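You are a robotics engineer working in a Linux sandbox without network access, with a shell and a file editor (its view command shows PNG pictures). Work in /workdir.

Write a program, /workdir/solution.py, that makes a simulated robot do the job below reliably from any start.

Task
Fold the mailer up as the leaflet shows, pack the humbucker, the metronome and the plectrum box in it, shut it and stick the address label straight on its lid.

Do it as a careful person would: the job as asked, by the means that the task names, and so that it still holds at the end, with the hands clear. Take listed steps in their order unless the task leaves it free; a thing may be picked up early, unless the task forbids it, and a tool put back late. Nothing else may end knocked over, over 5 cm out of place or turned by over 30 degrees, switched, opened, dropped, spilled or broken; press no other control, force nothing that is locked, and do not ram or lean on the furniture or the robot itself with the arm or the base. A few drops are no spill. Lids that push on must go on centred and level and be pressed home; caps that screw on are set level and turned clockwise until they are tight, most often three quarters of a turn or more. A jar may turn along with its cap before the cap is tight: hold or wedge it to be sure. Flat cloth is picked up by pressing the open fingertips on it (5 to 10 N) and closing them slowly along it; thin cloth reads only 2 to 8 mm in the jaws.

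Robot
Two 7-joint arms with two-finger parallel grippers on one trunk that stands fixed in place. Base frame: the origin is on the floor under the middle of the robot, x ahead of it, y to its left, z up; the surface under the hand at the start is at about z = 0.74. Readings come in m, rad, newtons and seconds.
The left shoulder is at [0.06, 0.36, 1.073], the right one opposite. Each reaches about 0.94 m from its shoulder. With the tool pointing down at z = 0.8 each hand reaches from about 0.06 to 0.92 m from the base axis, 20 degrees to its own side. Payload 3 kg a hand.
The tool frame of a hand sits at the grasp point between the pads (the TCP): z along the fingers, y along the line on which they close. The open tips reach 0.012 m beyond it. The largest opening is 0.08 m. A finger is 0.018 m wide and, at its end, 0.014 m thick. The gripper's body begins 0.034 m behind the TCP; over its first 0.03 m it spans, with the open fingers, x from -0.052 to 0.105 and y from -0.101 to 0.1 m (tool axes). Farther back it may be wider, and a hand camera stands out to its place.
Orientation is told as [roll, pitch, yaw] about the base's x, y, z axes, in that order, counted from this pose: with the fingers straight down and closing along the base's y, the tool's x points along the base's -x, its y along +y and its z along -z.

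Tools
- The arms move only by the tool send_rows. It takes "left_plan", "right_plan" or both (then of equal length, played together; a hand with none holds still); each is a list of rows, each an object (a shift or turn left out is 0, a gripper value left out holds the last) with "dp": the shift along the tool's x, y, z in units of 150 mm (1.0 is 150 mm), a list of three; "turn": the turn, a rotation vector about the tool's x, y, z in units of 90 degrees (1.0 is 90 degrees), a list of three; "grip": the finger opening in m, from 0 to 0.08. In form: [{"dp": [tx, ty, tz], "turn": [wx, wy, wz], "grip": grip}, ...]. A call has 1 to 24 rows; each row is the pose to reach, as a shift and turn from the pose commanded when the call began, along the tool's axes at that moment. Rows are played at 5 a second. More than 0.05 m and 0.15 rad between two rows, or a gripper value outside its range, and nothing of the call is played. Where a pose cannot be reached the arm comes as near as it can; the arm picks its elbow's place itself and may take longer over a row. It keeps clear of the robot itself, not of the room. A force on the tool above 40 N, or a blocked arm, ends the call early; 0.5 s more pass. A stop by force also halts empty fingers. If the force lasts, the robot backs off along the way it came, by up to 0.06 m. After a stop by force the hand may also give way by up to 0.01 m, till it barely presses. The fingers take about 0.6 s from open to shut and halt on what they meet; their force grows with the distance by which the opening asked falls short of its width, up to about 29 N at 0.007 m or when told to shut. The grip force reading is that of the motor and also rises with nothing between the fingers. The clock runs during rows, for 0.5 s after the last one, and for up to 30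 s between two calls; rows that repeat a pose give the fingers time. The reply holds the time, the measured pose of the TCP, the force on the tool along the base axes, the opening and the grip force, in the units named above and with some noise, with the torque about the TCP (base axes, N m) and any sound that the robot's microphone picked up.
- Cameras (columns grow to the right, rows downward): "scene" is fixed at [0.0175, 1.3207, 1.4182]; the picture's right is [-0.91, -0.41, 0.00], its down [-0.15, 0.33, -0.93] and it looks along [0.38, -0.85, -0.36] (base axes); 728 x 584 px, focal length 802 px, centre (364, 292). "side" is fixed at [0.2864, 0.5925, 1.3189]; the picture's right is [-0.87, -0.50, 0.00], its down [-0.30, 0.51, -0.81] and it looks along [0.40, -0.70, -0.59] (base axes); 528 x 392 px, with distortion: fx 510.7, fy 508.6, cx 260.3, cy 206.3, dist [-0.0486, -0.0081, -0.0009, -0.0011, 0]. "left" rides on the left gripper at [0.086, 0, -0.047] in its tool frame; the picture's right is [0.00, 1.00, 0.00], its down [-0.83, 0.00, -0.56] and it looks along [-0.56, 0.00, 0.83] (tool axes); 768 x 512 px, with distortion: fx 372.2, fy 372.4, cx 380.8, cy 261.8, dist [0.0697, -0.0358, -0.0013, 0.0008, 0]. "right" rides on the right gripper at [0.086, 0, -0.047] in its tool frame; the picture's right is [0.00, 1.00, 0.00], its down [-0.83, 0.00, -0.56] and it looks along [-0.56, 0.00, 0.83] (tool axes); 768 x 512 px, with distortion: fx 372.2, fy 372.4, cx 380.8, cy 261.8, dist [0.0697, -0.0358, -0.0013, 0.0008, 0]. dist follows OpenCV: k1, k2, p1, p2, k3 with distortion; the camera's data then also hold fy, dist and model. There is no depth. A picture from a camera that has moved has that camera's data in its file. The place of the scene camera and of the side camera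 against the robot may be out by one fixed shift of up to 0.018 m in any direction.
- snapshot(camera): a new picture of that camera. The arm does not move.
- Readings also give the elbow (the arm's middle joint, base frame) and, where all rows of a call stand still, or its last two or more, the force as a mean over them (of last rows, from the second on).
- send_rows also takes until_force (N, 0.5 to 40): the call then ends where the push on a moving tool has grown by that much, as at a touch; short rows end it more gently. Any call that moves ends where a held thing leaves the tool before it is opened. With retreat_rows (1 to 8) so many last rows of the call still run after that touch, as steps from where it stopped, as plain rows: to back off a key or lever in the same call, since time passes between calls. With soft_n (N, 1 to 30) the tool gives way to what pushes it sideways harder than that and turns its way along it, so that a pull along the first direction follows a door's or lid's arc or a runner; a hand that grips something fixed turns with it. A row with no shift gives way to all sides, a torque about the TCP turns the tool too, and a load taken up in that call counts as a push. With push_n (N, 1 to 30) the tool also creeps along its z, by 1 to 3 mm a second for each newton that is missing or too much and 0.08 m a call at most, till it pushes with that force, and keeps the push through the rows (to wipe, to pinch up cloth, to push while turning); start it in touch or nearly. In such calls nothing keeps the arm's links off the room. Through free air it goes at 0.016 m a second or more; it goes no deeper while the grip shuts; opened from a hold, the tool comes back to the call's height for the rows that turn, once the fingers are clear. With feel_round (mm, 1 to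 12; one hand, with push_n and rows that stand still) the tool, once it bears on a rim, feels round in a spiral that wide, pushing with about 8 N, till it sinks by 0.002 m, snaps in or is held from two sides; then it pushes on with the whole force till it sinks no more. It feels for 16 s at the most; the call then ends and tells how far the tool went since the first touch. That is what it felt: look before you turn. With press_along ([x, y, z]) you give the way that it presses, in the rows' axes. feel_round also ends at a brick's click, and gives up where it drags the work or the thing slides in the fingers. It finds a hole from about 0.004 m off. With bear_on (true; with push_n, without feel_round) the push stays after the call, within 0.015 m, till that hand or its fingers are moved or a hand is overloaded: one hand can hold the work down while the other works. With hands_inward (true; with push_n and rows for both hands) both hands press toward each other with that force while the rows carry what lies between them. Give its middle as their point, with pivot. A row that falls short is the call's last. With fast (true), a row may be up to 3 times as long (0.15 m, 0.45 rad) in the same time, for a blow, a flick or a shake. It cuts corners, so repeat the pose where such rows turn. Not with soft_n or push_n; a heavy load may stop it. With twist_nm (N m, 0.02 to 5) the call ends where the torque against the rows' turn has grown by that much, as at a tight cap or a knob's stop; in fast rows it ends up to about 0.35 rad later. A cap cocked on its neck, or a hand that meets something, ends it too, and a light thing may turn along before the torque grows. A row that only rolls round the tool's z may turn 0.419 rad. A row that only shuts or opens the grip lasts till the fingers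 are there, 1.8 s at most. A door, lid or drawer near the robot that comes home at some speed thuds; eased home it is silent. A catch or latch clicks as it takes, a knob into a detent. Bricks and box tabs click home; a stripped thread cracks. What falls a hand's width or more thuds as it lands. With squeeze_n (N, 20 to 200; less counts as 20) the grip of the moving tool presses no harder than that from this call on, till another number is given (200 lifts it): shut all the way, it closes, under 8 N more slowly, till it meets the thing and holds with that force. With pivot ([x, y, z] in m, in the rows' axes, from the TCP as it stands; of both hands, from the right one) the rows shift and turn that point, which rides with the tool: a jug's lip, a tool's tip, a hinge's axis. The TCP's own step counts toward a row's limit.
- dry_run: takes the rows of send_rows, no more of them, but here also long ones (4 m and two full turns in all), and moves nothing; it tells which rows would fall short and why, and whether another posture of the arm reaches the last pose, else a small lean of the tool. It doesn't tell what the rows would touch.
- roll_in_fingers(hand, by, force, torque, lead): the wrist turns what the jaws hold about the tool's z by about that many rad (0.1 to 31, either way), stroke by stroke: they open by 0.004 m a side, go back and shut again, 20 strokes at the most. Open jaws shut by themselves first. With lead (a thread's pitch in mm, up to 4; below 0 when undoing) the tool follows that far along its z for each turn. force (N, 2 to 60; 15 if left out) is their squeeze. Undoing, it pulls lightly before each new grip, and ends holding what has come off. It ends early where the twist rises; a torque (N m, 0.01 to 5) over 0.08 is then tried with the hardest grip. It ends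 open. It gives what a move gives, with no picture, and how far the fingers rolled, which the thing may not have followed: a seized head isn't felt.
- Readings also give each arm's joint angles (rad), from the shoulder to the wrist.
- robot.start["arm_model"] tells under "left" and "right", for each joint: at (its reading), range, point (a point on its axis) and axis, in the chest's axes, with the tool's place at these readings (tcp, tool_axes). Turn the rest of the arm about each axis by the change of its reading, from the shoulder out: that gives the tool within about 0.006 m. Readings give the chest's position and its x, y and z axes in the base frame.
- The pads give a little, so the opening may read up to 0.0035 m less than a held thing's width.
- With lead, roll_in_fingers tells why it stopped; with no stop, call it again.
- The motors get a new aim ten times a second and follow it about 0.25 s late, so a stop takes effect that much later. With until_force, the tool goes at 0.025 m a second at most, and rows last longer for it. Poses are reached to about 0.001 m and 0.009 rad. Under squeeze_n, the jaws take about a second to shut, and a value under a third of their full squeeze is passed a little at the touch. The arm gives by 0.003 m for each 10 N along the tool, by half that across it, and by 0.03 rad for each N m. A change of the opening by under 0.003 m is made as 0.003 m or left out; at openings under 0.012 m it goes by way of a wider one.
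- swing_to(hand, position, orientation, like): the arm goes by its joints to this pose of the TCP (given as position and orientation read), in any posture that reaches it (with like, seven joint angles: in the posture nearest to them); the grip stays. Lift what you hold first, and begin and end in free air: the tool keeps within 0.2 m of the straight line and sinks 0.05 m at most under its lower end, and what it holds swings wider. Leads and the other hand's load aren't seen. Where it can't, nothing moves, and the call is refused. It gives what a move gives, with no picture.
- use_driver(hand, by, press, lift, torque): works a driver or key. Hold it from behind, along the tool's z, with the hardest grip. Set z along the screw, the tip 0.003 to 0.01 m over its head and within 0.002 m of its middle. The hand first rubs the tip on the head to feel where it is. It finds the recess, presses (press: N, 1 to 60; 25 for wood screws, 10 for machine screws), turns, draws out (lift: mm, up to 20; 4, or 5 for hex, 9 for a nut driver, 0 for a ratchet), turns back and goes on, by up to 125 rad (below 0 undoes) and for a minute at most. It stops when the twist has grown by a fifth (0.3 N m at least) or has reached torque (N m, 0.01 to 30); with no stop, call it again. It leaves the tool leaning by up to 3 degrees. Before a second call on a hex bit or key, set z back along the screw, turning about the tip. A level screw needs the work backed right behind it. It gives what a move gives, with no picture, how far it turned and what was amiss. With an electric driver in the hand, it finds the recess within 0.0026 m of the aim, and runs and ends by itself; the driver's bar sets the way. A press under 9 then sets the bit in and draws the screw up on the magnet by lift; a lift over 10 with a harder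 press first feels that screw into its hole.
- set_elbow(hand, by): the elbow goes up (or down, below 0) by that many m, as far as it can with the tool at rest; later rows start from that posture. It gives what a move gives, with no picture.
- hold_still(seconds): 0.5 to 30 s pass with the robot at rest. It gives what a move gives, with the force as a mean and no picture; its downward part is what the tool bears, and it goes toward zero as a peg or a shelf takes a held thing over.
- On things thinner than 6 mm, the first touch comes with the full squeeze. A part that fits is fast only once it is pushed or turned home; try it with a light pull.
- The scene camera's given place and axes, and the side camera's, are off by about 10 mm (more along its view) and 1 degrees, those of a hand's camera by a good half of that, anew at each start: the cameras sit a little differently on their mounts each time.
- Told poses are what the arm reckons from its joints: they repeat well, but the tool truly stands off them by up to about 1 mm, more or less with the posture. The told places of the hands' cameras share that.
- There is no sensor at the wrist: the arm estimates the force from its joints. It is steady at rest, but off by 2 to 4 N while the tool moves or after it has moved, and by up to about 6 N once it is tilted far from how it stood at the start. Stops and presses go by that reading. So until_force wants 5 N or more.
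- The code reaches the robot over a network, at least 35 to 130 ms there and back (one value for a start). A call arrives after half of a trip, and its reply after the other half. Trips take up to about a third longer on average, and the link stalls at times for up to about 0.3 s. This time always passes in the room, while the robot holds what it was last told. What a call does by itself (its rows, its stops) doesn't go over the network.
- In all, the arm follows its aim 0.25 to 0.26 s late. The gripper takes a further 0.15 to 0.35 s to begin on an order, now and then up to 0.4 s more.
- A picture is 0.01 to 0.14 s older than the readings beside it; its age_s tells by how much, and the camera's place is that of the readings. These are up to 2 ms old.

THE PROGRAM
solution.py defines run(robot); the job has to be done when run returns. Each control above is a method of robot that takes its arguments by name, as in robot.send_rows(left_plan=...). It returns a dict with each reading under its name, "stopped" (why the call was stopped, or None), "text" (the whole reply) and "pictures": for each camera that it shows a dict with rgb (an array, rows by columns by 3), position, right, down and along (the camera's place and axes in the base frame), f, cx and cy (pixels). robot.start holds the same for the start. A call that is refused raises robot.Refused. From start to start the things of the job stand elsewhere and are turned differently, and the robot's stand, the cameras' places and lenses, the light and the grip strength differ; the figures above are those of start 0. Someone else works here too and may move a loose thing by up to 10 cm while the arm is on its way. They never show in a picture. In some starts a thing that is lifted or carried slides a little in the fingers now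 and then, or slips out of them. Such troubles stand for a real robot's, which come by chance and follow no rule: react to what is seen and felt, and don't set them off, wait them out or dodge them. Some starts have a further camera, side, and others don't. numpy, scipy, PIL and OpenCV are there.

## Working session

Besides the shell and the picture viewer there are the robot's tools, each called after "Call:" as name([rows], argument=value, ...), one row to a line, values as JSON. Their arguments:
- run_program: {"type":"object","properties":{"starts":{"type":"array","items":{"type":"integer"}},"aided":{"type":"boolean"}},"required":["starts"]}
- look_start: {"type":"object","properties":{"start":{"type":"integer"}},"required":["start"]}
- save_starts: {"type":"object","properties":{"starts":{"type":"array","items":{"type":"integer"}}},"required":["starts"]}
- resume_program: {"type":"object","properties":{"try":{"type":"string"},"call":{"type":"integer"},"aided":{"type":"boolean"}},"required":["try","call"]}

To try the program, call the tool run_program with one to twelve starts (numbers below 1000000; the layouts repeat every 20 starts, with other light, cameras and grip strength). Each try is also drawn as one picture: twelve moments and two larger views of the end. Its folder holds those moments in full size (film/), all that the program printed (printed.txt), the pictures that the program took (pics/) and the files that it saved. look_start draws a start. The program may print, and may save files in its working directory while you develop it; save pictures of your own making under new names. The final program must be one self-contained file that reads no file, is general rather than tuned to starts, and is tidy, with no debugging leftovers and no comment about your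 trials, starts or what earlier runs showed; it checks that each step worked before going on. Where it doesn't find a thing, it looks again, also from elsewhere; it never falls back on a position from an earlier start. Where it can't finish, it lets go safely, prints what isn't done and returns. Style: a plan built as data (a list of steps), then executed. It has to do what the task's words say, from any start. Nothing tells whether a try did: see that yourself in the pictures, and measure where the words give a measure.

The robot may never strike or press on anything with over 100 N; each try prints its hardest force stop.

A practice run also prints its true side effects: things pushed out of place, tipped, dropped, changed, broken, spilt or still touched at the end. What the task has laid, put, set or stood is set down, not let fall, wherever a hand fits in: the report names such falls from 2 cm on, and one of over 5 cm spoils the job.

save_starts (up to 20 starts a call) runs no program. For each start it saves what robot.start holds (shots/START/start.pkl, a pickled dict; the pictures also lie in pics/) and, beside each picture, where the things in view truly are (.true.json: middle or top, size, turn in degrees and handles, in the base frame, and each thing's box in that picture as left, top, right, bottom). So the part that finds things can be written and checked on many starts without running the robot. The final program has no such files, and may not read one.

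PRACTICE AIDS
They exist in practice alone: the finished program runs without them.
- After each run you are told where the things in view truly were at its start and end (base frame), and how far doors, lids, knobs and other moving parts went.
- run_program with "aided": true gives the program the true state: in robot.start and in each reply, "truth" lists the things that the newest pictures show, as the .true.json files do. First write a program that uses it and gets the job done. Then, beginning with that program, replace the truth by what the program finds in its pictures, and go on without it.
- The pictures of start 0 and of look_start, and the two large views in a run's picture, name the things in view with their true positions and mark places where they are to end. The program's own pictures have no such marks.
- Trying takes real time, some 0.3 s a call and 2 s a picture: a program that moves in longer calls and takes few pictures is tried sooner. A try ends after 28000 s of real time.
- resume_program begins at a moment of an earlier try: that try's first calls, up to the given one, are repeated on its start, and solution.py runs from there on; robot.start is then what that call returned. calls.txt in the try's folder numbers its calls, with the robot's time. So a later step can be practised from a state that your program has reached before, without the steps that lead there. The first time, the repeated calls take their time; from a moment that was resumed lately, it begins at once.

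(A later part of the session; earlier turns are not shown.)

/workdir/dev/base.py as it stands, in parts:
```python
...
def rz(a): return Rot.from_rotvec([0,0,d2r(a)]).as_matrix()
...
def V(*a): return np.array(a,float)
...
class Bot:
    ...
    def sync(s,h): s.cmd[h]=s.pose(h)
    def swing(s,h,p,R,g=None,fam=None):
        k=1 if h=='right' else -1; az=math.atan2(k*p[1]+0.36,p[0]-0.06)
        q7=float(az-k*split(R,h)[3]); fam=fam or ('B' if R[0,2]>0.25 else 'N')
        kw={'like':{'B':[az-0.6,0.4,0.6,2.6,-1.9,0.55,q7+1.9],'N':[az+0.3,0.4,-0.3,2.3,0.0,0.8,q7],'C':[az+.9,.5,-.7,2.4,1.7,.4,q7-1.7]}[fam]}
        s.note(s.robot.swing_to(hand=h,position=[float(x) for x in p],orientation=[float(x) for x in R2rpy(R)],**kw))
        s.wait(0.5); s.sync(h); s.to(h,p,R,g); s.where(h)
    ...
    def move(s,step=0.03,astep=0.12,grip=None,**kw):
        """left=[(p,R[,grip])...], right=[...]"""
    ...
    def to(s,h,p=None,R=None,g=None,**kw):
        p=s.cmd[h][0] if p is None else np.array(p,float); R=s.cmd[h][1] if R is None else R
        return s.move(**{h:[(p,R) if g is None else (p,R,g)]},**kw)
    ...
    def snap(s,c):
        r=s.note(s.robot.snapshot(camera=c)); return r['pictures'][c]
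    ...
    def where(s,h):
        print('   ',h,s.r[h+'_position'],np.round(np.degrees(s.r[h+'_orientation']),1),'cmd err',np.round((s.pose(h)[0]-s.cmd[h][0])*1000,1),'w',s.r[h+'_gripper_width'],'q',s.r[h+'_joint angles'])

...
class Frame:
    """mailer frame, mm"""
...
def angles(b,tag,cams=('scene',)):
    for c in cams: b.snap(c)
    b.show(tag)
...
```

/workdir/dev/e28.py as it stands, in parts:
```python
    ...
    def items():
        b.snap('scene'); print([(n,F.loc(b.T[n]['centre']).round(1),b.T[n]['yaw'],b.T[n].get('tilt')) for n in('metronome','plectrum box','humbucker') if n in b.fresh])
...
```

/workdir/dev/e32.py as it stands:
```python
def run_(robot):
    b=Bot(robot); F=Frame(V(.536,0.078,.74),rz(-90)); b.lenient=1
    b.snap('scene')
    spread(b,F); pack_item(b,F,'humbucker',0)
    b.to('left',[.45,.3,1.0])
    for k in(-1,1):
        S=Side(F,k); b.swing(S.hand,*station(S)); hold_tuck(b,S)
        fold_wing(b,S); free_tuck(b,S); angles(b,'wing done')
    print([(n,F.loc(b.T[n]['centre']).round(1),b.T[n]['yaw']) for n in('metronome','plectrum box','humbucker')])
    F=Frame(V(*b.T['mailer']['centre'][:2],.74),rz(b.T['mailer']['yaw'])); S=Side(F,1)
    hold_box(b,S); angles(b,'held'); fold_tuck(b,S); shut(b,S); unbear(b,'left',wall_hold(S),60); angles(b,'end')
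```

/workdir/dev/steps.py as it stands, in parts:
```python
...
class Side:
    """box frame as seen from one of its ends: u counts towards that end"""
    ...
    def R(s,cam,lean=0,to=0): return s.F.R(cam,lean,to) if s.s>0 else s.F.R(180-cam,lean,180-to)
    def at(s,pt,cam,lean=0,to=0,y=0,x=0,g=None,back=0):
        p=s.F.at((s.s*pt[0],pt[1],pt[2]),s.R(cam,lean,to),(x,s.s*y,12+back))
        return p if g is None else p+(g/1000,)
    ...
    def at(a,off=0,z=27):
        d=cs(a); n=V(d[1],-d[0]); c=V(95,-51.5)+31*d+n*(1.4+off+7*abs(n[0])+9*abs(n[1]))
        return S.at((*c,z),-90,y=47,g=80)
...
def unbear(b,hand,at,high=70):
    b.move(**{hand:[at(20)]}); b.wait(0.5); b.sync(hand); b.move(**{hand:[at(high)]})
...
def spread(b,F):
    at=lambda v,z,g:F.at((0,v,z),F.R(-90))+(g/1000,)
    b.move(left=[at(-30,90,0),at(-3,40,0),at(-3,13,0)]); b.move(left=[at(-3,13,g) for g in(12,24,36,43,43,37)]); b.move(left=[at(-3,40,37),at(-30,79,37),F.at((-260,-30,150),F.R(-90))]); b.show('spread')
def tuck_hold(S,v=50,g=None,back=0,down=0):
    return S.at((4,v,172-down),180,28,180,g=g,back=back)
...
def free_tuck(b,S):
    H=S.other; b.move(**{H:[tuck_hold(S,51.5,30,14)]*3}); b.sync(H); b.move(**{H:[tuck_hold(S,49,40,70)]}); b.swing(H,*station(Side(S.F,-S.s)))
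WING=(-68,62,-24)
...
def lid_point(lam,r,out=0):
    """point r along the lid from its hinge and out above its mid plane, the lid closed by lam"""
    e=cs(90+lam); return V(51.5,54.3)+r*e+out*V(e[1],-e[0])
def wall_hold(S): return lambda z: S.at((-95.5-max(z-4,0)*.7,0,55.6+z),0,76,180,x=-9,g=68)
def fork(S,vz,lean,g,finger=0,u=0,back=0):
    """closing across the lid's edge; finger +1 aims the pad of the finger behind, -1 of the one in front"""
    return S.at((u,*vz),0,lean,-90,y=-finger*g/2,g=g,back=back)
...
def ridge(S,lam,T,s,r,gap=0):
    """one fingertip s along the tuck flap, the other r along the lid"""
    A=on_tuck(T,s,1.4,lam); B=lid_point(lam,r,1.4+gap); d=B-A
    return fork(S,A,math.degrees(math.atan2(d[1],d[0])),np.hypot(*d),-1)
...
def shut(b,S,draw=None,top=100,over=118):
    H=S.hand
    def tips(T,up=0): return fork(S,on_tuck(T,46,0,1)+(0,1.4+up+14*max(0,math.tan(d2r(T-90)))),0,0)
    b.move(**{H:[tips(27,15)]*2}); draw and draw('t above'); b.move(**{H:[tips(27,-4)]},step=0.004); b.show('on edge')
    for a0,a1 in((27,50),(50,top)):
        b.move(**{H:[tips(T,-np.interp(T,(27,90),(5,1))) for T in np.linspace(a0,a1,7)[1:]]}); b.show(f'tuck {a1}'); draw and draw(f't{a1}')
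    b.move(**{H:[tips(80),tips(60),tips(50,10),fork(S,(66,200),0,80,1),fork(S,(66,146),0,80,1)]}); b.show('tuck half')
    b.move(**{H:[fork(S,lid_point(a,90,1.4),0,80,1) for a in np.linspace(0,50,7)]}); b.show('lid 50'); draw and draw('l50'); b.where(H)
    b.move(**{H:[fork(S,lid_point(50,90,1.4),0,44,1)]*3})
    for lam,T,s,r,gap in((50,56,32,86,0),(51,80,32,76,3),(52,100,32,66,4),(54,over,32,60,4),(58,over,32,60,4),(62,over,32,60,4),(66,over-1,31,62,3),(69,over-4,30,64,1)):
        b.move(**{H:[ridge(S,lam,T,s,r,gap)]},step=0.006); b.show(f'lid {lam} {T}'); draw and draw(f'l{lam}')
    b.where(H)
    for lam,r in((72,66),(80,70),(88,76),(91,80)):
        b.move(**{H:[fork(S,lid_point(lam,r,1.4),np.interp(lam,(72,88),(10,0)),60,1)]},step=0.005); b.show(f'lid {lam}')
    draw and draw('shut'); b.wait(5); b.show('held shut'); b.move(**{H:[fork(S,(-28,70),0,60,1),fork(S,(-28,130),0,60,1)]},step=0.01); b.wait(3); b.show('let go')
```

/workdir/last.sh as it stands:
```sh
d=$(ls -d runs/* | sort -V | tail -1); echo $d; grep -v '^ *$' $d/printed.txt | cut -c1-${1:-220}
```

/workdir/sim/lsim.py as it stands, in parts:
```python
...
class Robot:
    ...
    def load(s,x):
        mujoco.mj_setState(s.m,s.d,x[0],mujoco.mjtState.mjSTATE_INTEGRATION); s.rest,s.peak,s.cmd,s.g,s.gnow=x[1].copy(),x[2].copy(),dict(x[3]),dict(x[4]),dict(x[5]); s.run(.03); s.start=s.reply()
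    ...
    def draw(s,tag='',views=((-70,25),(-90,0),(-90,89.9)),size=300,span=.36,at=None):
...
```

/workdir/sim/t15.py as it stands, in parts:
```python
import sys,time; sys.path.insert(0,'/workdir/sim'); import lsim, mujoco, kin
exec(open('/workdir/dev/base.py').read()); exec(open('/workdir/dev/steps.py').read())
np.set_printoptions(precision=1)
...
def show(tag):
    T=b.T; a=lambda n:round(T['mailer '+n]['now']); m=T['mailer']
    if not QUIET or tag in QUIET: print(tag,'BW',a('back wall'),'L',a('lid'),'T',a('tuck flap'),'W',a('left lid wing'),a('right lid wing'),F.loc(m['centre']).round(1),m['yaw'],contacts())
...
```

```bash
cd /workdir; python - <<'EOF'
s=open('dev/steps.py').read()
s=s.replace("((50,56,32,86,0),(51,80,32,76,3),(52,100,32,66,4),(54,over,32,60,4),(58,over,32,60,4),(62,over,32,60,4),(66,over-1,31,62,3),(69,over-4,30,64,1))","((50,56,29,86,0),(51,80,29,76,3),(52,100,29,68,4),(54,over,29,64,4),(60,over,29,64,4),(66,over-1,29,64,4),(70,over-3,28,66,3),(73,over-8,25,68,0),(77,100,20,70,0),(80,85,15,72,0))")
s=s.replace("for lam,r in((72,66),(80,70),(88,76),(91,80)):\n        b.move(**{H:[fork(S,lid_point(lam,r,1.4),np.interp(lam,(72,88),(10,0)),60,1)]}","for lam,r in((82,73),(88,76),(91,80)):\n        b.move(**{H:[fork(S,lid_point(lam,r,1.4),np.interp(lam,(80,88),(8,0)),60,1)]}")
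open('dev/steps.py','w').write(s)
EOF
python sim/t15.py 2>&1 | sed 's/ [a-z]* *wall top\/[^@]*@\[[^]]*\]//g' | cut -c1-200 | tail -15
cat dev/base.py dev/steps.py dev/e32.py > solution.py
```

```text
lid 50 56 BW 91 L 49 T 56 W 88 88 [0.1 0.2 1.5] -90.1 tuck flap/ight:tip1 N1.3 t0.7 @[-53.7 112.6]
lid 51 80 BW 91 L 49 T 80 W 88 88 [0.1 0.2 1.5] -90.1 tuck flap/ight:tip1 N4.3 t0.3 @[-50.3  99.9]
lid 52 100 BW 86 L 55 T 90 W 88 88 [0.1 0.2 1.5] -90.1 tuck flap/ight:tip1 N5.8 t0.3 @[-44.2  92.1]
lid 54 118 BW 85 L 59 T 102 W 88 88 [0.2 0.5 1.5] -89.9 tuck flap/ight:tip1 N7.6 t1.6 @[-37.8  86. ]
lid 60 118 BW 85 L 65 T 101 W 88 88 [0.2 1.  1.5] -89.7 tuck flap/ight:tip1 N7.1 t1.5 @[-40.6  76.5]
lid 66 117 BW 85 L 70 T 99 W 88 88 [0.2 1.3 1.5] -89.5 tuck flap/ight:tip1 N6.7 t1.5 @[-42.8  66.8]
lid 70 115 BW 86 L 73 T 99 W 88 88 [0.2 1.4 1.5] -89.5 lid/ght:tip-1 N1.8 t1.4 @[-10.6  81.6] tuck flap/ight:tip1 N6.5 t0.5 @[-43.9  61. ]
lid 73 110 BW 88 L 74 T 97 W 88 88 [0.2 1.5 1.5] -89.5 lid/ght:tip-1 N9.9 t1.2 @[-13.9  77.9] tuck flap/ight:tip1 N7.3 t5.9 @[-46.4  59.3]
lid 77 100 BW 90 L 76 T 97 W 88 88 [0.2 1.5 1.5] -89.5 lid/ght:tip-1 N5.4 t2.0 @[-16.8  73.5]
lid 80 85 BW 91 L 78 T 96 W 88 88 [0.2 1.4 1.5] -89.5 lid/ght:tip-1 N5.0 t1.9 @[-18.1  70. ]
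lid 82 BW 91 L 80 T 95 W 88 88 [0.2 1.4 1.5] -89.5 lid/ght:tip-1 N4.5 t3.6 @[-19.4  67.5]
lid 88 BW 91 L 86 T 92 W 88 88 [0.2 1.3 1.5] -89.6 lid/ght:tip-1 N3.8 t3.1 @[-23.3  59.9]
lid 91 BW 91 L 89 T 89 W 87 88 [0.2 1.3 1.5] -89.6 lid/ght:tip-1 N3.3 t2.6 @[-27.8  55.6]
held shut BW 91 L 90 T 89 W 87 88 [0.2 1.3 1.5] -89.6 lid/ght:tip-1 N2.8 t1.6 @[-28.   55.6]
let go BW 91 L 89 T 89 W 87 88 [0.2 1.3 1.5] -89.6
```

Call:
resume_program(try="044_start1", call=269, aided=true)

```text
start 1: the program ran to its end; ended at 595 s after 112 calls; force stops 1, the hardest at 40 N; side effects: none; picture: runs/049_start1/film.png
truly, at the start (base frame, m): mailer middle [0.521, -0.018, 0.741], turned -91.0 degrees; humbucker middle [0.586, 0.333, 0.75], turned 125.0 degrees; mailer inside top [0.525, -0.018, 0.743], turned -91.0 degrees; metronome middle [0.635, 0.217, 0.749], turned 26.0 degrees; plectrum box middle [0.737, 0.342, 0.749], turned 141.0 degrees; address label middle [0.647, -0.33, 0.816], turned -109.0 degrees; power lead middle [0.575, 0.472, 0.742]; power plug middle [0.687, 0.451, 0.745], turned 90.0 degrees; power plug middle [0.687, 0.493, 0.745], turned 90.0 degrees; patch lead middle [0.573, 0.558, 0.743]; patch plug middle [0.694, 0.537, 0.746], turned 90.0 degrees; mailer right back ear middle [0.594, -0.137, 0.741], turned to 0.0 degrees (shut 90.0, open 0.0); mailer right wall top middle [0.517, -0.172, 0.741], turned to 0.0 degrees (shut 90.0, open 0.0); mailer right inner wall middle [0.516, -0.201, 0.741], turned to 0.0 degrees (shut 90.0, open 0.0); mailer right lid wing middle [0.673, -0.128, 0.741], turned to 0.0 degrees (shut 90.0, open 0.0); patch plug middle [0.694, 0.579, 0.746], turned 90.0 degrees
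truly, at the end (base frame, m): mailer middle [0.541, 0.085, 0.741], turned -89.0 degrees; humbucker middle [0.546, 0.085, 0.753], turned -179.0 degrees; metronome middle [0.543, 0.146, 0.752], turned 0.0 degrees; plectrum box middle [0.546, 0.024, 0.752], turned -178.0 degrees; address label middle [0.647, -0.33, 0.816], turned -109.0 degrees; mailer tuck flap middle [0.493, 0.084, 0.867], turned to 11.3 degrees (shut 90.0, open 0.0); mailer left lid wing middle [0.539, 0.172, 0.811], turned to 88.5 degrees (shut 90.0, open 0.0); mailer left wall top middle [0.539, 0.18, 0.794], turned to 94.9 degrees (shut 90.0, open 0.0); mailer lid middle [0.553, 0.085, 0.825], turned to 50.9 degrees (shut 90.0, open 0.0); mailer left outer wall middle [0.539, 0.183, 0.768], turned to 89.5 degrees (shut 90.0, open 0.0); mailer front wall middle [0.49, 0.084, 0.768], turned to 90.2 degrees (shut 90.0, open 0.0); mailer right lid wing middle [0.542, -0.003, 0.811], turned to 87.6 degrees (shut 90.0, open 0.0); mailer right wall top middle [0.543, -0.011, 0.795], turned to 87.1 degrees (shut 90.0, open 0.0); mailer right front ear middle [0.514, -0.011, 0.767], turned to 89.4 degrees (shut 90.0, open 0.0); mailer right inner wall middle [0.543, -0.007, 0.769], turned to 92.1 degrees (shut 90.0, open 0.0); mailer back wall middle [0.592, 0.085, 0.768], turned to 90.8 degrees (shut 90.0, open 0.0)
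truly, parts that move: mailer right back ear turns from 90 (shut) to 0 (open) degrees: 0 at the start, 0 to 89.4 on the way, 89.4 at the end; mailer right wall top turns from 90 (shut) to 0 (open) degrees: 0 at the start, 0 to 87.1 on the way, 87.1 at the end; mailer right inner wall turns from 90 (shut) to 0 (open) degrees: 0 at the start, 0 to 98.2 on the way, 92.1 at the end; mailer right lid wing turns from 90 (shut) to 0 (open) degrees: 0 at the start, 0 to 146.9 on the way, 87.6 at the end; mailer right front ear turns from 90 (shut) to 0 (open) degrees: 89.5 at the start, 89.4 to 90 on the way, 89.4 at the end; mailer right outer wall turns from 90 (shut) to 0 (open) degrees: 89.9 at the start, 89.5 to 90.5 on the way, 89.5 at the end; mailer left wall top turns from 90 (shut) to 0 (open) degrees: 90.2 at the start, 90 to 95.5 on the way, 94.9 at the end; mailer left outer wall turns from 90 (shut) to 0 (open) degrees: 89.5 at the start, 89.4 to 90 on the way, 89.5 at the end
```

```bash
cd /workdir; ./last.sh 260 | sed -E 's/ ?[LR](BE|FE|IW|OW|WT)=[0-9]+//g' | grep -v 'wing [0-9]'; tail -2 runs/049_start1/calls.txt
```

```text
runs/049_start1
[417.9] spread: BW=89 FW=90 | [0.536, 0.079, 0.741] -90.0 t0 | FL [-0.4, 1.4, 1.0] FR [-0.2, 0.1, 0.7]
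    left [0.741, 0.249, 0.7616] [ 0.2 -0.2 -0.3] cmd err [0.  0.  0.6] w 0.0378 q [2.637, -1.141, -2.295, 1.522, -0.998, 0.949, 0.66]
[429.3] set humbucker: BW=89 FW=90 RLW=7 | [0.536, 0.079, 0.741] -90.0 t0 | FL [-0.4, -0.6, 2.5] FR [0.3, 0.3, 1.6]
    left [0.5362, 0.2679, 0.9027] [  0.1  -0.2 -89.8] cmd err [ 0.2 -0.1  0.7] w 0.0798 q [0.712, 0.108, -0.513, 2.447, 0.098, 0.6, -1.449]
    right [0.5792, 0.0436, 0.9837] [  0.3 -28.2  89.8] cmd err [ 0.2  0.1 -0.7] w 0.0498 q [1.225, 0.412, -0.695, 1.922, 0.96, 0.841, -1.607]
[448.2] tuck pinched: BW=90 FW=90 RLW=7 | [0.535, 0.079, 0.741] -90.0 t0 | FL [-0.9, 0.0, 0.2] FR [0.2, -0.2, -0.7]
    right [0.5873, 0.0769, 0.922] [  0.1 -28.2  89.9] cmd err [-0.2  0.5 -0.6] w 0.0027 q [1.175, 0.581, -0.611, 1.827, 1.091, 0.799, -1.667]
[451.2] pressed: BW=90 FW=90 RLW=7 TF=2 | [0.536, 0.079, 0.742] -90.0 t0 | FL [-1.1, 0.0, 0.4] FR [0.0, -0.6, 25.1]
    left [0.5918, 0.257, 0.9159] [-53.1 -39.4  -1.1] cmd err [ 0.1 -0.7  0.3] w 0.0 q [0.499, 0.274, -0.546, 2.363, 1.702, 1.08, -1.735]
[469.7] wing top: BW=90 FW=90 LLW=151 L=-2 RLW=7 TF=2 | [0.535, 0.078, 0.742] -90.0 t0 | FL [-2.9, 3.0, -0.2] FR [1.0, -1.0, 23.5]
    left [0.5593, 0.1508, 0.8578] [-53.  -39.4  -1. ] cmd err [0.6 0.4 0.9] w 0.0 q [0.623, 0.372, -0.403, 2.391, 2.021, 0.99, -1.883]
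[471.8] wing: BW=90 FW=90 LLW=88 L=-2 RLW=7 TF=2 | [0.535, 0.078, 0.741] -90.0 t0 | FL [-1.3, -0.4, 0.8] FR [1.1, -1.1, 23.7]
    left [0.5357, 0.2685, 0.9024] [  0.1   0.  -90. ] cmd err [-0.3  0.5  0.4] w 0.08 q [0.764, 0.112, -0.565, 2.447, 0.106, 0.6, -1.457]
    right [0.5356, -0.1124, 0.9013] [ 0.  -0.1 90.3] cmd err [-0.4 -0.4 -0.7] w 0.0798 q [0.723, 0.227, -0.241, 2.269, 0.091, 0.653, -1.161]
[483.7] wing done: BW=90 LLW=88 RLW=7 | [0.535, 0.078, 0.741] -90.0 t0 | FL [-0.8, 1.3, -0.4] FR [-0.6, -0.5, 0.7]
    right [0.5362, -0.1121, 0.9019] [ 0.  -0.1 89.8] cmd err [ 0.2 -0.1 -0.1] w 0.0798 q [0.723, 0.227, -0.241, 2.267, 0.091, 0.654, -1.152]
    left [0.5789, 0.1124, 0.9846] [  0.3 -27.8 -90.1] cmd err [-0.1 -0.1  0.2] w 0.05 q [1.157, 0.197, -0.827, 2.173, 0.85, 0.845, -1.806]
[493.0] tuck pinched: BW=90 FW=90 LLW=88 RLW=7 | [0.535, 0.078, 0.741] -90.0 t0 | FL [-0.7, -0.7, 1.2] FR [-0.6, -0.7, 0.4]
    left [0.5875, 0.0802, 0.9223] [  0.3 -27.8 -90. ] cmd err [ 0.   0.6 -0.3] w 0.0027 q [1.086, 0.386, -0.705, 2.108, 1.049, 0.81, -1.913]
[496.1] pressed: BW=90 FW=90 LLW=88 RLW=7 TF=2 | [0.536, 0.078, 0.741] -90.0 t0 | FL [-0.9, 0.0, 22.5] FR [0.5, -0.9, 0.5]
    right [0.5917, -0.1013, 0.916] [ 52.9 -39.4   1.7] cmd err [0.  0.4 0.4] w 0.0 q [0.866, 0.335, -0.564, 2.288, 1.988, 0.911, -1.693]
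[515.3] wing top: BW=90 FW=90 LLW=88 L=-2 RLW=147 TF=2 | [0.536, 0.078, 0.742] -90.0 t0 | FL [-0.7, 1.2, 23.1] FR [-3.9, -4.2, -0.4]
    right [0.5587, 0.0051, 0.8573] [ 52.8 -39.3   1.8] cmd err [ 0.  -0.5  0.4] w 0.0 q [0.967, 0.501, -0.429, 2.192, 2.288, 0.836, -1.799]
[517.4] wing: BW=90 FW=90 LLW=88 L=-2 RLW=86 TF=2 | [0.536, 0.078, 0.742] -90.0 t0 | FL [-1.4, 1.3, 23.5] FR [-2.5, -2.8, 0.5]
    right [0.5357, -0.1116, 0.9018] [-0.3 -0.1 90.1] cmd err [-0.3  0.4 -0.2] w 0.08 q [0.75, 0.229, -0.267, 2.269, 0.098, 0.649, -1.159]
    left [0.5355, 0.2675, 0.9021] [  0.   -0.1 -90.1] cmd err [-0.5 -0.5  0.1] w 0.0798 q [0.749, 0.112, -0.55, 2.447, 0.105, 0.602, -1.456]
[529.4] wing done: BW=90 LLW=88 RLW=86 | [0.535, 0.081, 0.741] -90.0 t0 | FL [1.1, -0.9, 1.0] FR [-0.9, -1.4, 0.5]
[('metronome', array([-64.,   2.,  12.]), -1.0), ('plectrum box', array([58.,  3., 12.]), -180.0), ('humbucker', array([-3.,  4., 13.]), 180.0)]
    left [0.5352, 0.3224, 0.9431] [-0.5 76.  89.8] cmd err [ 0.2 -0.2  0.2] w 0.0676 q [-0.133, 0.326, -0.201, 2.253, 1.211, 1.58, 0.515]
[545.0] held: BW=90 FW=90 LLW=88 RLW=86 | [0.535, 0.081, 0.741] -90.0 t0 | FL [-0.4, 0.6, 19.8] FR [-1.0, -0.9, 0.3]
    left [0.537, 0.1849, 0.8063] [ 0.2 76.8 90.4] cmd err [ 2.  -1.1  4.1] w 0.0676 q [0.003, 0.642, -0.019, 2.194, 1.496, 1.365, 0.314]
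[545.0] held: BW=90 FW=90 LLW=88 RLW=86 | [0.535, 0.081, 0.741] -90.0 t0 | FL [-0.4, 0.6, 19.8] FR [-1.0, -0.9, 0.3]
[549.3] tuck pinched: BW=90 FW=90 LLW=88 RLW=86 | [0.535, 0.081, 0.741] -90.0 t0 | FL [-0.4, 0.2, 23.0] FR [-1.2, -1.3, -0.3]
    right [0.5865, 0.0811, 0.9106] [-0.2 -0.1 89.8] cmd err [0.5 0.1 0.6] w 0.0027 q [0.796, 0.597, -0.115, 1.642, 0.08, 0.904, -0.918]
[555.4] tuck turned: BW=90 FW=90 LLW=88 L=8 RLW=86 TF=52 | [0.535, 0.081, 0.741] -90.0 t0 | FL [-0.9, 0.2, 23.3] FR [-3.5, -2.7, 9.7]
    right [0.5588, 0.0817, 0.9017] [-60.1  -0.2  90.1] cmd err [0.  0.7 4.4] w 0.0027 q [1.894, 1.105, -1.243, 2.119, -0.6, -0.073, 0.295]
[558.8] tuck free: BW=90 FW=90 LLW=89 RLW=86 TF=26 | [0.535, 0.081, 0.741] -90.0 t0 | FL [-0.4, 0.4, 21.9] FR [-1.4, -0.9, 0.2]
    right [0.5464, 0.0809, 0.9585] [-30.4   0.   89.8] cmd err [ 0.4 -0.1  0.5] w 0.0296 q [1.25, 0.377, -0.508, 2.051, -0.485, 0.426, -0.349]
[562.1] on edge: BW=90 FW=90 LLW=89 RLW=86 TF=31 | [0.535, 0.081, 0.741] -90.0 t0 | FL [-0.1, 0.4, 20.8] FR [-1.2, -1.1, 4.4]
[563.8] tuck 50: BW=90 FW=90 LLW=89 RLW=86 TF=51 | [0.535, 0.081, 0.741] -90.0 t0 | FL [-0.2, 0.5, 21.7] FR [-1.4, -1.6, 7.1]
[565.5] tuck 100: BW=90 FW=90 LLW=89 RLW=86 TF=97 | [0.535, 0.081, 0.741] -90.0 t0 | FL [-0.1, 0.5, 21.3] FR [-0.8, -2.1, 5.9]
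[567.3] tuck half: BW=90 FW=90 LLW=89 RLW=86 TF=47 | [0.535, 0.081, 0.741] -90.0 t0 | FL [-0.7, 1.1, 21.7] FR [-1.2, 0.1, 0.5]
[569.2] lid 50: BW=92 FW=90 LLW=89 L=45 RLW=87 TF=47 | [0.535, 0.082, 0.741] -90.0 t0 | FL [-1.2, -0.9, 20.7] FR [4.1, 0.6, 4.7]
    right [0.4809, 0.0813, 0.8677] [-0.9 -0.1 90. ] cmd err [2.4 0.3 2.5] w 0.08 q [0.99, 0.466, -0.183, 2.0, 0.115, 0.672, -0.836]
[571.1] lid 50 56: BW=86 FW=90 LLW=89 L=49 RLW=87 TF=41 | [0.535, 0.082, 0.741] -90.0 t0 | FL [-0.6, -0.3, 22.0] FR [-12.6, -8.4, 16.9]
[572.0] lid 51 80: BW=85 FW=90 LLW=90 L=51 RLW=87 TF=51 | [0.538, 0.084, 0.741] -90.0 t0 | FL [3.0, 1.4, 21.3] FR [-17.6, -9.5, 22.1]
[572.9] lid 52 100: BW=85 FW=90 LLW=92 L=49 RLW=87 TF=68 | [0.539, 0.084, 0.741] -90.0 t0 | FL [1.8, 1.9, 22.6] FR [-14.0, -9.6, 23.7]
[574.0] lid 54 118: BW=85 FW=90 LLW=92 L=47 RLW=87 TF=83 | [0.539, 0.084, 0.741] -90.0 t0 | FL [1.7, 1.9, 22.1] FR [-8.9, -4.5, 21.3]
[574.9] lid 60 118: BW=85 FW=90 LLW=93 L=52 RLW=87 TF=85 | [0.539, 0.084, 0.741] -90.0 t0 | FL [0.9, 1.6, 22.6] FR [-11.3, -7.6, 24.1]
[576.0] lid 66 117: BW=85 FW=90 LLW=93 L=59 RLW=88 TF=83 | [0.539, 0.084, 0.741] -90.0 t0 | FL [1.5, -0.1, 20.8] FR [-10.4, -6.9, 20.4]
[576.9] lid 70 115: BW=85 FW=90 LLW=91 L=63 RLW=88 TF=82 | [0.539, 0.084, 0.741] -90.0 t0 | FL [1.0, 0.8, 21.6] FR [-11.7, -4.2, 17.4]
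[578.2] lid 73 110: BW=85 FW=90 LLW=89 L=68 RLW=88 TF=72 | [0.54, 0.084, 0.741] -90.0 t0 | FL [0.8, 0.4, 21.9] FR [-12.7, -4.5, 16.7]
[579.5] lid 77 100: BW=85 FW=90 LLW=88 L=71 RLW=88 TF=62 | [0.54, 0.084, 0.741] -90.0 t0 | FL [1.8, 0.4, 21.3] FR [-15.8, -5.6, 15.8]
[580.7] lid 80 85: BW=85 FW=90 LLW=88 L=76 RLW=88 TF=46 | [0.541, 0.084, 0.741] -89.0 t0 | FL [3.3, 0.2, 20.8] FR [-14.6, -6.4, 14.1]
    right [0.4919, 0.0829, 0.8197] [-19.9   0.   90.8] cmd err [-3.8  1.9  5.5] w 0.0653 q [1.215, 0.586, -0.398, 2.108, -0.195, 0.265, -0.499]
[582.3] lid 82: BW=86 FW=90 LLW=88 L=83 RLW=88 TF=14 | [0.541, 0.084, 0.741] -89.0 t0 | FL [2.1, 0.9, 22.1] FR [-3.1, -2.1, 10.6]
[583.3] lid 88: BW=86 FW=90 LLW=88 L=84 RLW=88 TF=6 | [0.541, 0.084, 0.741] -89.0 t0 | FL [2.7, 0.3, 21.6] FR [-0.4, -4.0, 21.2]
[584.2] lid 91: BW=86 FW=90 LLW=88 L=86 RLW=88 TF=4 | [0.541, 0.084, 0.741] -89.0 t0 | FL [1.5, 0.6, 22.6] FR [9.2, -0.5, 20.3]
[585.0] held shut: BW=91 FW=90 LLW=88 L=89 RLW=89 TF=-6 | [0.541, 0.084, 0.741] -89.0 t0 | FL [1.0, 1.2, 1.5] FR [-0.4, -3.3, 3.2]
   >> ['stopped in row 1 (right hand): the held thing left the tool; the commanded pose is now the measured one']
[591.6] let go: BW=91 FW=90 LLW=89 L=82 RLW=88 TF=11 | [0.541, 0.085, 0.741] -89.0 t0 | FL [2.5, 0.8, 10.1] FR [-1.3, 0.1, 0.3]
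[594.5] end: BW=91 FW=90 LLW=88 L=51 RLW=88 TF=11 | [0.541, 0.085, 0.741] -89.0 t0 | FL [-0.3, 2.5, 0.3] FR [-1.5, 0.7, 0.8]
380 594.5 s send_rows
381 594.5 s snapshot
```

```bash
cd /workdir; python - <<'EOF'
s=open('dev/steps.py').read()
old=s[s.index("    b.move(**{H:[fork(S,lid_point(a,90,1.4),0,80,1) for a in np.linspace(0,50,7)]})"):s.index("        b.move(**{H:[ridge(S,lam,T,s,r,gap)]}")]
new='''    insert(b,S,draw,over)
def insert(b,S,draw=None,over=118):
    H=S.hand
    b.move(**{H:[fork(S,lid_point(a,88,1.4),-a/2,80,1) for a in np.linspace(0,52,7)]}); b.show('lid 50'); draw and draw('l50'); b.where(H)
    b.move(**{H:[fork(S,lid_point(52,88,1.4),-26,42,1)]*3})
    for lam,T,s,r,gap in((52,56,29,86,0),(52,80,29,76,3),(53,100,29,68,4),(55,over,29,64,4),(60,over,29,64,4),(66,over-1,29,64,4),(70,over-3,28,66,3),(73,over-8,25,68,0),(77,100,20,70,0),(80,85,15,72,0)):
'''
s=s.replace(old,new)
s=s.replace("H=S.other; b.move(**{H:[tuck_hold(S,51.5,30,14)]*3}); b.sync(H)","H=S.other; b.move(**{H:[tuck_hold(S,51.5,30,down=-12)]*3}); b.sync(H)")
s=s.replace("for g in(12,24,36,43,43,37)]); b.move(left=[at(-3,40,37),at(-30,79,37)","for g in(12,22,30,35,39,39,33)]); b.move(left=[at(-3,40,33),at(-30,79,33)")
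open('dev/steps.py','w').write(s)
EOF
python sim/t15.py 2>&1 | sed 's/ [a-z]* *wall top\/[^@]*@\[[^]]*\]//g' | cut -c1-200 | tail -17
cat > dev/e33.py <<'EOF'
def run_(robot):
    b=Bot(robot); F=Frame(V(.535,0.081,.74),rz(-90)); b.lenient=1; S=Side(F,1); b.cmd['left']=wall_hold(S)(-5)[:2]
    insert(b,S); unbear(b,'left',wall_hold(S),60); angles(b,'end')
EOF
cat dev/base.py dev/steps.py dev/e33.py > solution.py; grep ' 567.3' runs/049_start1/calls.txt
```

```text
tuck half BW 90 L 1 T 48 W 86 82 [0.1 0.3 1.5] -90.1
lid 50 BW 91 L 51 T 48 W 88 88 [0.1 0.2 1.5] -90.1 lid/ght:tip-1 N2.5 t1.0 @[-16.9 110. ]
lid 52 56 BW 91 L 51 T 57 W 88 88 [0.1 0.2 1.5] -90.1 lid/ght:tip-1 N0.4 t0.3 @[-15.6 109.1] tuck flap/ight:tip1 N1.4 t0.6 @[-55.2 108.3]
lid 52 80 BW 91 L 50 T 80 W 88 88 [0.1 0.2 1.5] -90.1 tuck flap/ight:tip1 N4.3 t0.3 @[-51.1  98.3]
lid 53 100 BW 86 L 57 T 89 W 88 88 [0.1 0.2 1.5] -90.1 tuck flap/ight:tip1 N5.7 t0.3 @[-44.8  90.4]
lid 55 118 BW 85 L 60 T 102 W 88 88 [0.2 0.6 1.5] -89.9 tuck flap/ight:tip1 N7.5 t1.6 @[-38.3  84.5]
lid 60 118 BW 85 L 65 T 101 W 88 88 [0.2 1.1 1.5] -89.7 tuck flap/ight:tip1 N7.1 t1.5 @[-40.6  76.5]
lid 66 117 BW 85 L 70 T 99 W 88 88 [0.2 1.4 1.5] -89.5 tuck flap/ight:tip1 N6.6 t1.5 @[-42.7  66.8]
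lid 70 115 BW 86 L 73 T 99 W 88 88 [0.2 1.5 1.5] -89.5 lid/ght:tip-1 N1.9 t1.5 @[-10.6  81.6] tuck flap/ight:tip1 N6.7 t0.7 @[-43.8  61. ]
lid 73 110 BW 88 L 74 T 97 W 88 88 [0.2 1.5 1.5] -89.5 lid/ght:tip-1 N9.5 t1.3 @[-13.9  77.9] tuck flap/ight:tip1 N6.9 t5.5 @[-46.5  59.3]
lid 77 100 BW 90 L 75 T 97 W 88 88 [0.2 1.5 1.5] -89.5 lid/ght:tip-1 N5.5 t2.1 @[-16.8  73.6]
lid 80 85 BW 91 L 78 T 96 W 88 88 [0.2 1.5 1.5] -89.5 lid/ght:tip-1 N5.0 t2.1 @[-18.1  70. ]
lid 82 BW 91 L 80 T 95 W 88 88 [0.2 1.4 1.5] -89.5 lid/ght:tip-1 N4.5 t3.6 @[-19.5  67.4]
lid 88 BW 91 L 86 T 92 W 87 88 [0.2 1.4 1.5] -89.5 lid/ght:tip-1 N3.8 t3.1 @[-23.3  59.9]
lid 91 BW 91 L 89 T 89 W 87 88 [0.2 1.4 1.5] -89.5 lid/ght:tip-1 N3.3 t2.6 @[-27.8  55.6]
held shut BW 91 L 89 T 89 W 87 88 [0.2 1.4 1.5] -89.5 lid/ght:tip-1 N2.8 t1.7 @[-28.   55.6]
let go BW 91 L 89 T 89 W 87 88 [0.2 1.3 1.5] -89.5
358 567.3 s send_rows
```

Call:
resume_program(try="049_start1", call=358, aided=true)

```text
start 1: the program ran to its end; ended at 602 s after 24 calls; force stops 0; side effects: none; picture: runs/050_start1/film.png
truly, at the start (base frame, m): mailer middle [0.521, -0.018, 0.741], turned -91.0 degrees; humbucker middle [0.586, 0.333, 0.75], turned 125.0 degrees; mailer inside top [0.525, -0.018, 0.743], turned -91.0 degrees; metronome middle [0.635, 0.217, 0.749], turned 26.0 degrees; plectrum box middle [0.737, 0.342, 0.749], turned 141.0 degrees; address label middle [0.647, -0.33, 0.816], turned -109.0 degrees; power lead middle [0.575, 0.472, 0.742]; power plug middle [0.687, 0.451, 0.745], turned 90.0 degrees; power plug middle [0.687, 0.493, 0.745], turned 90.0 degrees; patch lead middle [0.573, 0.558, 0.743]; patch plug middle [0.694, 0.537, 0.746], turned 90.0 degrees; mailer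 right back ear middle [0.594, -0.137, 0.741], turned to 0.0 degrees (shut 90.0, open 0.0); mailer right wall top middle [0.517, -0.172, 0.741], turned to 0.0 degrees (shut 90.0, open 0.0); mailer right inner wall middle [0.516, -0.201, 0.741], turned to 0.0 degrees (shut 90.0, open 0.0); mailer right lid wing middle [0.673, -0.128, 0.741], turned to 0.0 degrees (shut 90.0, open 0.0); patch plug middle [0.694, 0.579, 0.746], turned 90.0 degrees
truly, at the end (base frame, m): mailer middle [0.537, 0.083, 0.741], turned -90.0 degrees; humbucker middle [0.542, 0.082, 0.753], turned -180.0 degrees; metronome middle [0.54, 0.144, 0.752], turned 0.0 degrees; address label middle [0.647, -0.33, 0.816], turned -109.0 degrees; mailer left wall top middle [0.537, 0.178, 0.794], turned to 94.9 degrees (shut 90.0, open 0.0); mailer lid middle [0.537, 0.083, 0.794], turned to 88.7 degrees (shut 90.0, open 0.0); mailer left lid wing middle [0.536, 0.17, 0.775], turned to 88.5 degrees (shut 90.0, open 0.0); mailer left outer wall middle [0.537, 0.181, 0.768], turned to 89.5 degrees (shut 90.0, open 0.0); mailer left inner wall middle [0.537, 0.174, 0.768], turned to 84.8 degrees (shut 90.0, open 0.0); mailer tuck flap middle [0.488, 0.082, 0.771], turned to 90.8 degrees (shut 90.0, open 0.0); mailer left front ear middle [0.507, 0.178, 0.767], turned to 89.4 degrees (shut 90.0, open 0.0); mailer front wall middle [0.485, 0.082, 0.768], turned to 89.1 degrees (shut 90.0, open 0.0); mailer right wall top middle [0.537, -0.013, 0.795], turned to 87.1 degrees (shut 90.0, open 0.0); mailer right lid wing middle [0.536, -0.005, 0.775], turned to 88.7 degrees (shut 90.0, open 0.0); mailer right front ear middle [0.507, -0.013, 0.767], turned to 89.4 degrees (shut 90.0, open 0.0); mailer right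 inner wall middle [0.537, -0.009, 0.769], turned to 92.1 degrees (shut 90.0, open 0.0)
truly, parts that move: mailer right back ear turns from 90 (shut) to 0 (open) degrees: 0 at the start, 0 to 0 on the way, 0 at the end; mailer right wall top turns from 90 (shut) to 0 (open) degrees: 0 at the start, 0 to 87.1 on the way, 87.1 at the end; mailer right inner wall turns from 90 (shut) to 0 (open) degrees: 0 at the start, 0 to 92.1 on the way, 92.1 at the end; mailer right lid wing turns from 90 (shut) to 0 (open) degrees: 0 at the start, 0 to 146.9 on the way, 88.7 at the end; mailer left lid wing turns from 90 (shut) to 0 (open) degrees: -1.2 at the start, -1.2 to 150.6 on the way, 88.5 at the end; mailer left wall top turns from 90 (shut) to 0 (open) degrees: 90.2 at the start, 90 to 95.4 on the way, 94.9 at the end; mailer left outer wall turns from 90 (shut) to 0 (open) degrees: 89.5 at the start, 89.4 to 90 on the way, 89.5 at the end; mailer left inner wall turns from 90 (shut) to 0 (open) degrees: 89 at the start, 84.5 to 89.2 on the way, 84.8 at the end
```

```bash
cd /workdir; ./last.sh 260 | sed -E 's/ ?[LR](BE|FE|IW|OW|WT)=[0-9]+//g' | grep -v 'wing [0-9]'; tail -2 runs/050_start1/calls.txt
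```

```text
runs/050_start1
[569.2] lid 50: BW=92 FW=90 LLW=91 L=50 RLW=88 TF=47 | [0.535, 0.082, 0.741] -90.0 t0 | FL [-0.7, -0.4, 21.6] FR [0.1, 0.0, 2.3]
    right [0.4871, 0.0814, 0.8787] [26.  -0.4 89.9] cmd err [-0.2  0.4  0.8] w 0.0798 q [0.775, 0.627, -0.07, 1.644, 0.358, 1.246, -1.038]
[571.7] lid 52 56: BW=91 FW=90 LLW=91 L=50 RLW=88 TF=57 | [0.534, 0.082, 0.741] -90.0 t0 | FL [0.2, -1.2, 20.7] FR [-2.6, -0.4, 1.8]
[573.1] lid 52 80: BW=91 FW=90 LLW=91 L=50 RLW=88 TF=80 | [0.534, 0.082, 0.741] -90.0 t0 | FL [-0.5, -0.3, 21.4] FR [-3.1, -3.5, 3.5]
[574.0] lid 53 100: BW=91 FW=90 LLW=91 L=52 RLW=88 TF=97 | [0.535, 0.082, 0.741] -90.0 t0 | FL [-1.0, 0.4, 22.0] FR [-4.9, -2.4, 4.7]
[575.5] lid 55 118: BW=91 FW=90 LLW=91 L=54 RLW=88 TF=115 | [0.535, 0.082, 0.741] -90.0 t0 | FL [-0.3, -0.4, 21.1] FR [-5.1, -0.6, 4.4]
[577.1] lid 60 118: BW=91 FW=90 LLW=91 L=56 RLW=88 TF=116 | [0.535, 0.082, 0.741] -90.0 t0 | FL [-0.1, -0.3, 21.4] FR [-3.4, -1.3, 3.6]
[578.0] lid 66 117: BW=91 FW=90 LLW=92 L=61 RLW=88 TF=116 | [0.535, 0.082, 0.741] -90.0 t0 | FL [0.9, -0.9, 20.2] FR [-3.3, -1.4, 5.3]
[578.9] lid 70 115: BW=91 FW=90 LLW=93 L=65 RLW=88 TF=114 | [0.535, 0.082, 0.741] -90.0 t0 | FL [0.1, -0.9, 20.7] FR [-0.6, 1.3, 1.4]
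   >> ['stopped in row 1 (right hand): the held thing left the tool; the commanded pose is now the measured one']
[581.2] lid 73 110: BW=91 FW=90 LLW=97 L=71 RLW=88 TF=112 | [0.535, 0.082, 0.741] -90.0 t0 | FL [-0.6, -3.1, 30.8] FR [-4.7, -0.6, 3.6]
   >> ['stopped in row 1 (right hand): the held thing left the tool; the commanded pose is now the measured one']
[583.8] lid 77 100: BW=91 FW=90 LLW=88 L=76 RLW=88 TF=100 | [0.537, 0.082, 0.741] -90.0 t0 | FL [0.4, 0.5, 14.9] FR [-0.5, -1.7, 1.0]
[584.5] lid 80 85: BW=91 FW=90 LLW=88 L=78 RLW=88 TF=99 | [0.537, 0.082, 0.741] -90.0 t0 | FL [0.7, 0.4, 14.3] FR [1.3, -2.6, 2.1]
    right [0.4956, 0.081, 0.8146] [-18.3   0.   90. ] cmd err [-0.1  0.   0.4] w 0.0349 q [1.196, 0.599, -0.38, 2.093, -0.127, 0.286, -0.553]
[586.1] lid 82: BW=91 FW=90 LLW=88 L=82 RLW=88 TF=97 | [0.537, 0.082, 0.741] -90.0 t0 | FL [0.5, 0.1, 14.9] FR [-1.6, -2.4, -0.3]
[587.1] lid 88: FW=89 LLW=88 L=86 RLW=89 TF=94 | [0.537, 0.082, 0.741] -90.0 t0 | FL [0.6, -0.6, 15.6] FR [1.0, 1.2, 3.5]
[588.0] lid 91: FW=89 LLW=88 L=89 RLW=89 TF=91 | [0.537, 0.082, 0.741] -90.0 t0 | FL [0.4, -0.3, 14.5] FR [1.4, -0.3, 2.5]
[593.5] held shut: FW=89 LLW=88 L=89 RLW=89 TF=91 | [0.537, 0.082, 0.741] -90.0 t0 | FL [0.4, -0.2, 14.6] FR [1.3, -0.6, 2.2]
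[599.2] let go: BW=91 FW=89 LLW=88 L=89 RLW=89 TF=91 | [0.537, 0.083, 0.741] -90.0 t0 | FL [0.3, 0.0, 14.6] FR [-1.0, -0.3, -0.1]
[601.9] end: FW=89 LLW=88 L=89 RLW=89 TF=91 | [0.537, 0.083, 0.741] -90.0 t0 | FL [-0.9, -0.7, -0.3] FR [0.3, -1.3, -0.1]
381 601.9 s send_rows
382 602.0 s snapshot
```

```bash
cd /workdir; cat > dev/e34.py <<'EOF'
def run_(robot):
    b=Bot(robot); b.lenient=1
    b.to('left',[.5,.33,1.0]); b.to('right',[.45,-.2,1.0]); 
    L=Frame(V(.647,-.33,.74),rz(-109))
    b.swing('right',*L.at((0,-10,170),L.R(-90))); b.snap('right'); print(b.T['address label']); print([ (n,t) for n,t in b.T.items() if 'feed' in n or 'label' in n])
    b.to('right',*L.at((0,-10,110),L.R(-90))); b.snap('right')
    b.to('right',*L.at((0,-70,120),L.R(-90)));
    b.to('right',*L.at((0,-70,110),L.R(-90,25,-90))); b.snap('right')
    b.to('right',*L.at((-60,-70,130),L.R(-90)));b.to('right',*L.at((-90,-30,110),L.R(-150,15,-170))); b.snap('right')
EOF
cat dev/base.py dev/steps.py dev/e34.py > solution.py; cat shots/1/pics/*right.true.json | python -c "
import json,sys
d=json.load(sys.stdin)
for t in (d if isinstance(d,list) else d.get('things',d)):
    if 'label' in str(t) or 'feed' in str(t): print(t)
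"; ls shots/1 shots/1/pics
```

```text
{'name': 'address label', 'centre': [0.647, -0.33, 0.816], 'size': [0.08, 0.06, 0.0], 'yaw': -109.0, 'tilt': 0, 'foot_top_z': [0.815, 0.816], 'box': [150, 148, 254, 238]}
shots/1:
pics
start.pkl

shots/1/pics:
000_left.json
000_left.png
000_left.true.json
000_right.json
000_right.png
000_right.true.json
000_scene.json
000_scene.png
000_scene.true.json
000_side.json
000_side.png
000_side.true.json
```

Call:
resume_program(try="050_start1", call=382, aided=true)

```text
start 1: the program ran to its end; ended at 618 s after 14 calls; force stops 0; side effects: none; picture: runs/051_start1/film.png
truly, at the start (base frame, m): mailer middle [0.521, -0.018, 0.741], turned -91.0 degrees; humbucker middle [0.586, 0.333, 0.75], turned 125.0 degrees; mailer inside top [0.525, -0.018, 0.743], turned -91.0 degrees; metronome middle [0.635, 0.217, 0.749], turned 26.0 degrees; plectrum box middle [0.737, 0.342, 0.749], turned 141.0 degrees; address label middle [0.647, -0.33, 0.816], turned -109.0 degrees; power lead middle [0.575, 0.472, 0.742]; power plug middle [0.687, 0.451, 0.745], turned 90.0 degrees; power plug middle [0.687, 0.493, 0.745], turned 90.0 degrees; patch lead middle [0.573, 0.558, 0.743]; patch plug middle [0.694, 0.537, 0.746], turned 90.0 degrees; mailer right back ear middle [0.594, -0.137, 0.741], turned to 0.0 degrees (shut 90.0, open 0.0); mailer right wall top middle [0.517, -0.172, 0.741], turned to 0.0 degrees (shut 90.0, open 0.0); mailer right inner wall middle [0.516, -0.201, 0.741], turned to 0.0 degrees (shut 90.0, open 0.0); mailer right lid wing middle [0.673, -0.128, 0.741], turned to 0.0 degrees (shut 90.0, open 0.0); patch plug middle [0.694, 0.579, 0.746], turned 90.0 degrees
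truly, at the end (base frame, m): mailer middle [0.537, 0.083, 0.741], turned -90.0 degrees; humbucker middle [0.542, 0.082, 0.753], turned -180.0 degrees; mailer inside top [0.541, 0.083, 0.743], turned -90.0 degrees; metronome middle [0.54, 0.144, 0.752], turned 0.0 degrees; plectrum box middle [0.541, 0.022, 0.752], turned -179.0 degrees; address label middle [0.647, -0.33, 0.816], turned -109.0 degrees; label feeder middle [0.697, -0.347, 0.777], turned -109.0 degrees; mailer right back ear middle [0.565, -0.013, 0.766], turned to 89.4 degrees (shut 90.0, open 0.0); mailer right wall top middle [0.537, -0.013, 0.795], turned to 87.1 degrees (shut 90.0, open 0.0); mailer left wall top middle [0.537, 0.178, 0.794], turned to 94.9 degrees (shut 90.0, open 0.0); mailer right outer wall middle [0.537, -0.016, 0.768], turned to 89.5 degrees (shut 90.0, open 0.0); mailer right inner wall middle [0.537, -0.009, 0.769], turned to 92.1 degrees (shut 90.0, open 0.0); mailer right lid wing middle [0.536, -0.005, 0.775], turned to 88.7 degrees (shut 90.0, open 0.0); mailer right front ear middle [0.507, -0.013, 0.767], turned to 89.4 degrees (shut 90.0, open 0.0); mailer left outer wall middle [0.537, 0.181, 0.768], turned to 89.5 degrees (shut 90.0, open 0.0); mailer left lid wing middle [0.536, 0.17, 0.775], turned to 88.5 degrees (shut 90.0, open 0.0)
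truly, parts that move: mailer right back ear turns from 90 (shut) to 0 (open) degrees: 0 at the start, 0 to 89.4 on the way, 89.4 at the end; mailer right wall top turns from 90 (shut) to 0 (open) degrees: 0 at the start, 0 to 87.1 on the way, 87.1 at the end; mailer right inner wall turns from 90 (shut) to 0 (open) degrees: 0 at the start, 0 to 92.1 on the way, 92.1 at the end; mailer right lid wing turns from 90 (shut) to 0 (open) degrees: 0 at the start, 0 to 88.7 on the way, 88.7 at the end; mailer tuck flap turns from 90 (shut) to 0 (open) degrees: 47.3 at the start, 46.7 to 115.9 on the way, 90.8 at the end; mailer left wall top turns from 90 (shut) to 0 (open) degrees: 95.2 at the start, 94.9 to 95.4 on the way, 94.9 at the end; mailer left outer wall turns from 90 (shut) to 0 (open) degrees: 89.5 at the start, 89.4 to 89.5 on the way, 89.5 at the end; mailer left inner wall turns from 90 (shut) to 0 (open) degrees: 85 at the start, 84.5 to 85 on the way, 84.8 at the end
```

```bash
cd /workdir; ./last.sh 600; ls runs/051_start1/pics; cat dev/mont.py
```

```text
runs/051_start1
    right [0.637, -0.327, 0.9217] [ -0.2   0.3 -18.9] cmd err [-0.5 -0.3 -0.3] w 0.0596 q [0.187, 0.288, -0.133, 2.103, 0.054, 0.759, 0.351]
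{'name': 'address label', 'centre': [0.647, -0.33, 0.816], 'size': [0.08, 0.06, 0.0], 'yaw': -109.0, 'tilt': 0, 'foot_top_z': [0.815, 0.816]}
[('address label', {'name': 'address label', 'centre': [0.647, -0.33, 0.816], 'size': [0.08, 0.06, 0.0], 'yaw': -109.0, 'tilt': 0, 'foot_top_z': [0.815, 0.816]}), ('label feeder', {'name': 'label feeder', 'centre': [0.697, -0.347, 0.777], 'size': [0.12, 0.118, 0.075], 'yaw': -109.0, 'tilt': 0, 'foot_top_z': [0.74, 0.815]})]
441_scene.json
441_scene.png
447_right.json
447_right.png
449_right.json
449_right.png
452_right.json
452_right.png
455_right.json
455_right.png
import cv2,numpy as np,sys,glob
# usage: mont.py out cols scale files...
out,cols,sc=sys.argv[1],int(sys.argv[2]),float(sys.argv[3])
ims=[]
for f in sys.argv[4:]:
    im=cv2.imread(f)
    if f.endswith('_right.png') or f.endswith('_left.png'): im=im[::-1,::-1].copy()
    im=cv2.resize(im,None,fx=sc,fy=sc,interpolation=cv2.INTER_AREA if sc<1 else cv2.INTER_CUBIC)
    cv2.putText(im,f.split('/')[-1][:-4],(4,16),0,0.5,(0,255,255),1)
    ims.append(im)
H=max(i.shape[0] for i in ims);W=max(i.shape[1] for i in ims)
rows=-(-len(ims)//cols)
M=np.zeros((rows*H,cols*W,3),np.uint8)
for k,i in enumerate(ims): M[k//cols*H:k//cols*H+i.shape[0],k%cols*W:k%cols*W+i.shape[1]]=i
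cv2.imwrite(out,M)
```

```bash
cd /workdir; python dev/mont.py v/a.png 2 1 runs/051_start1/pics/4*_right.png
```

```text
(no output)
```

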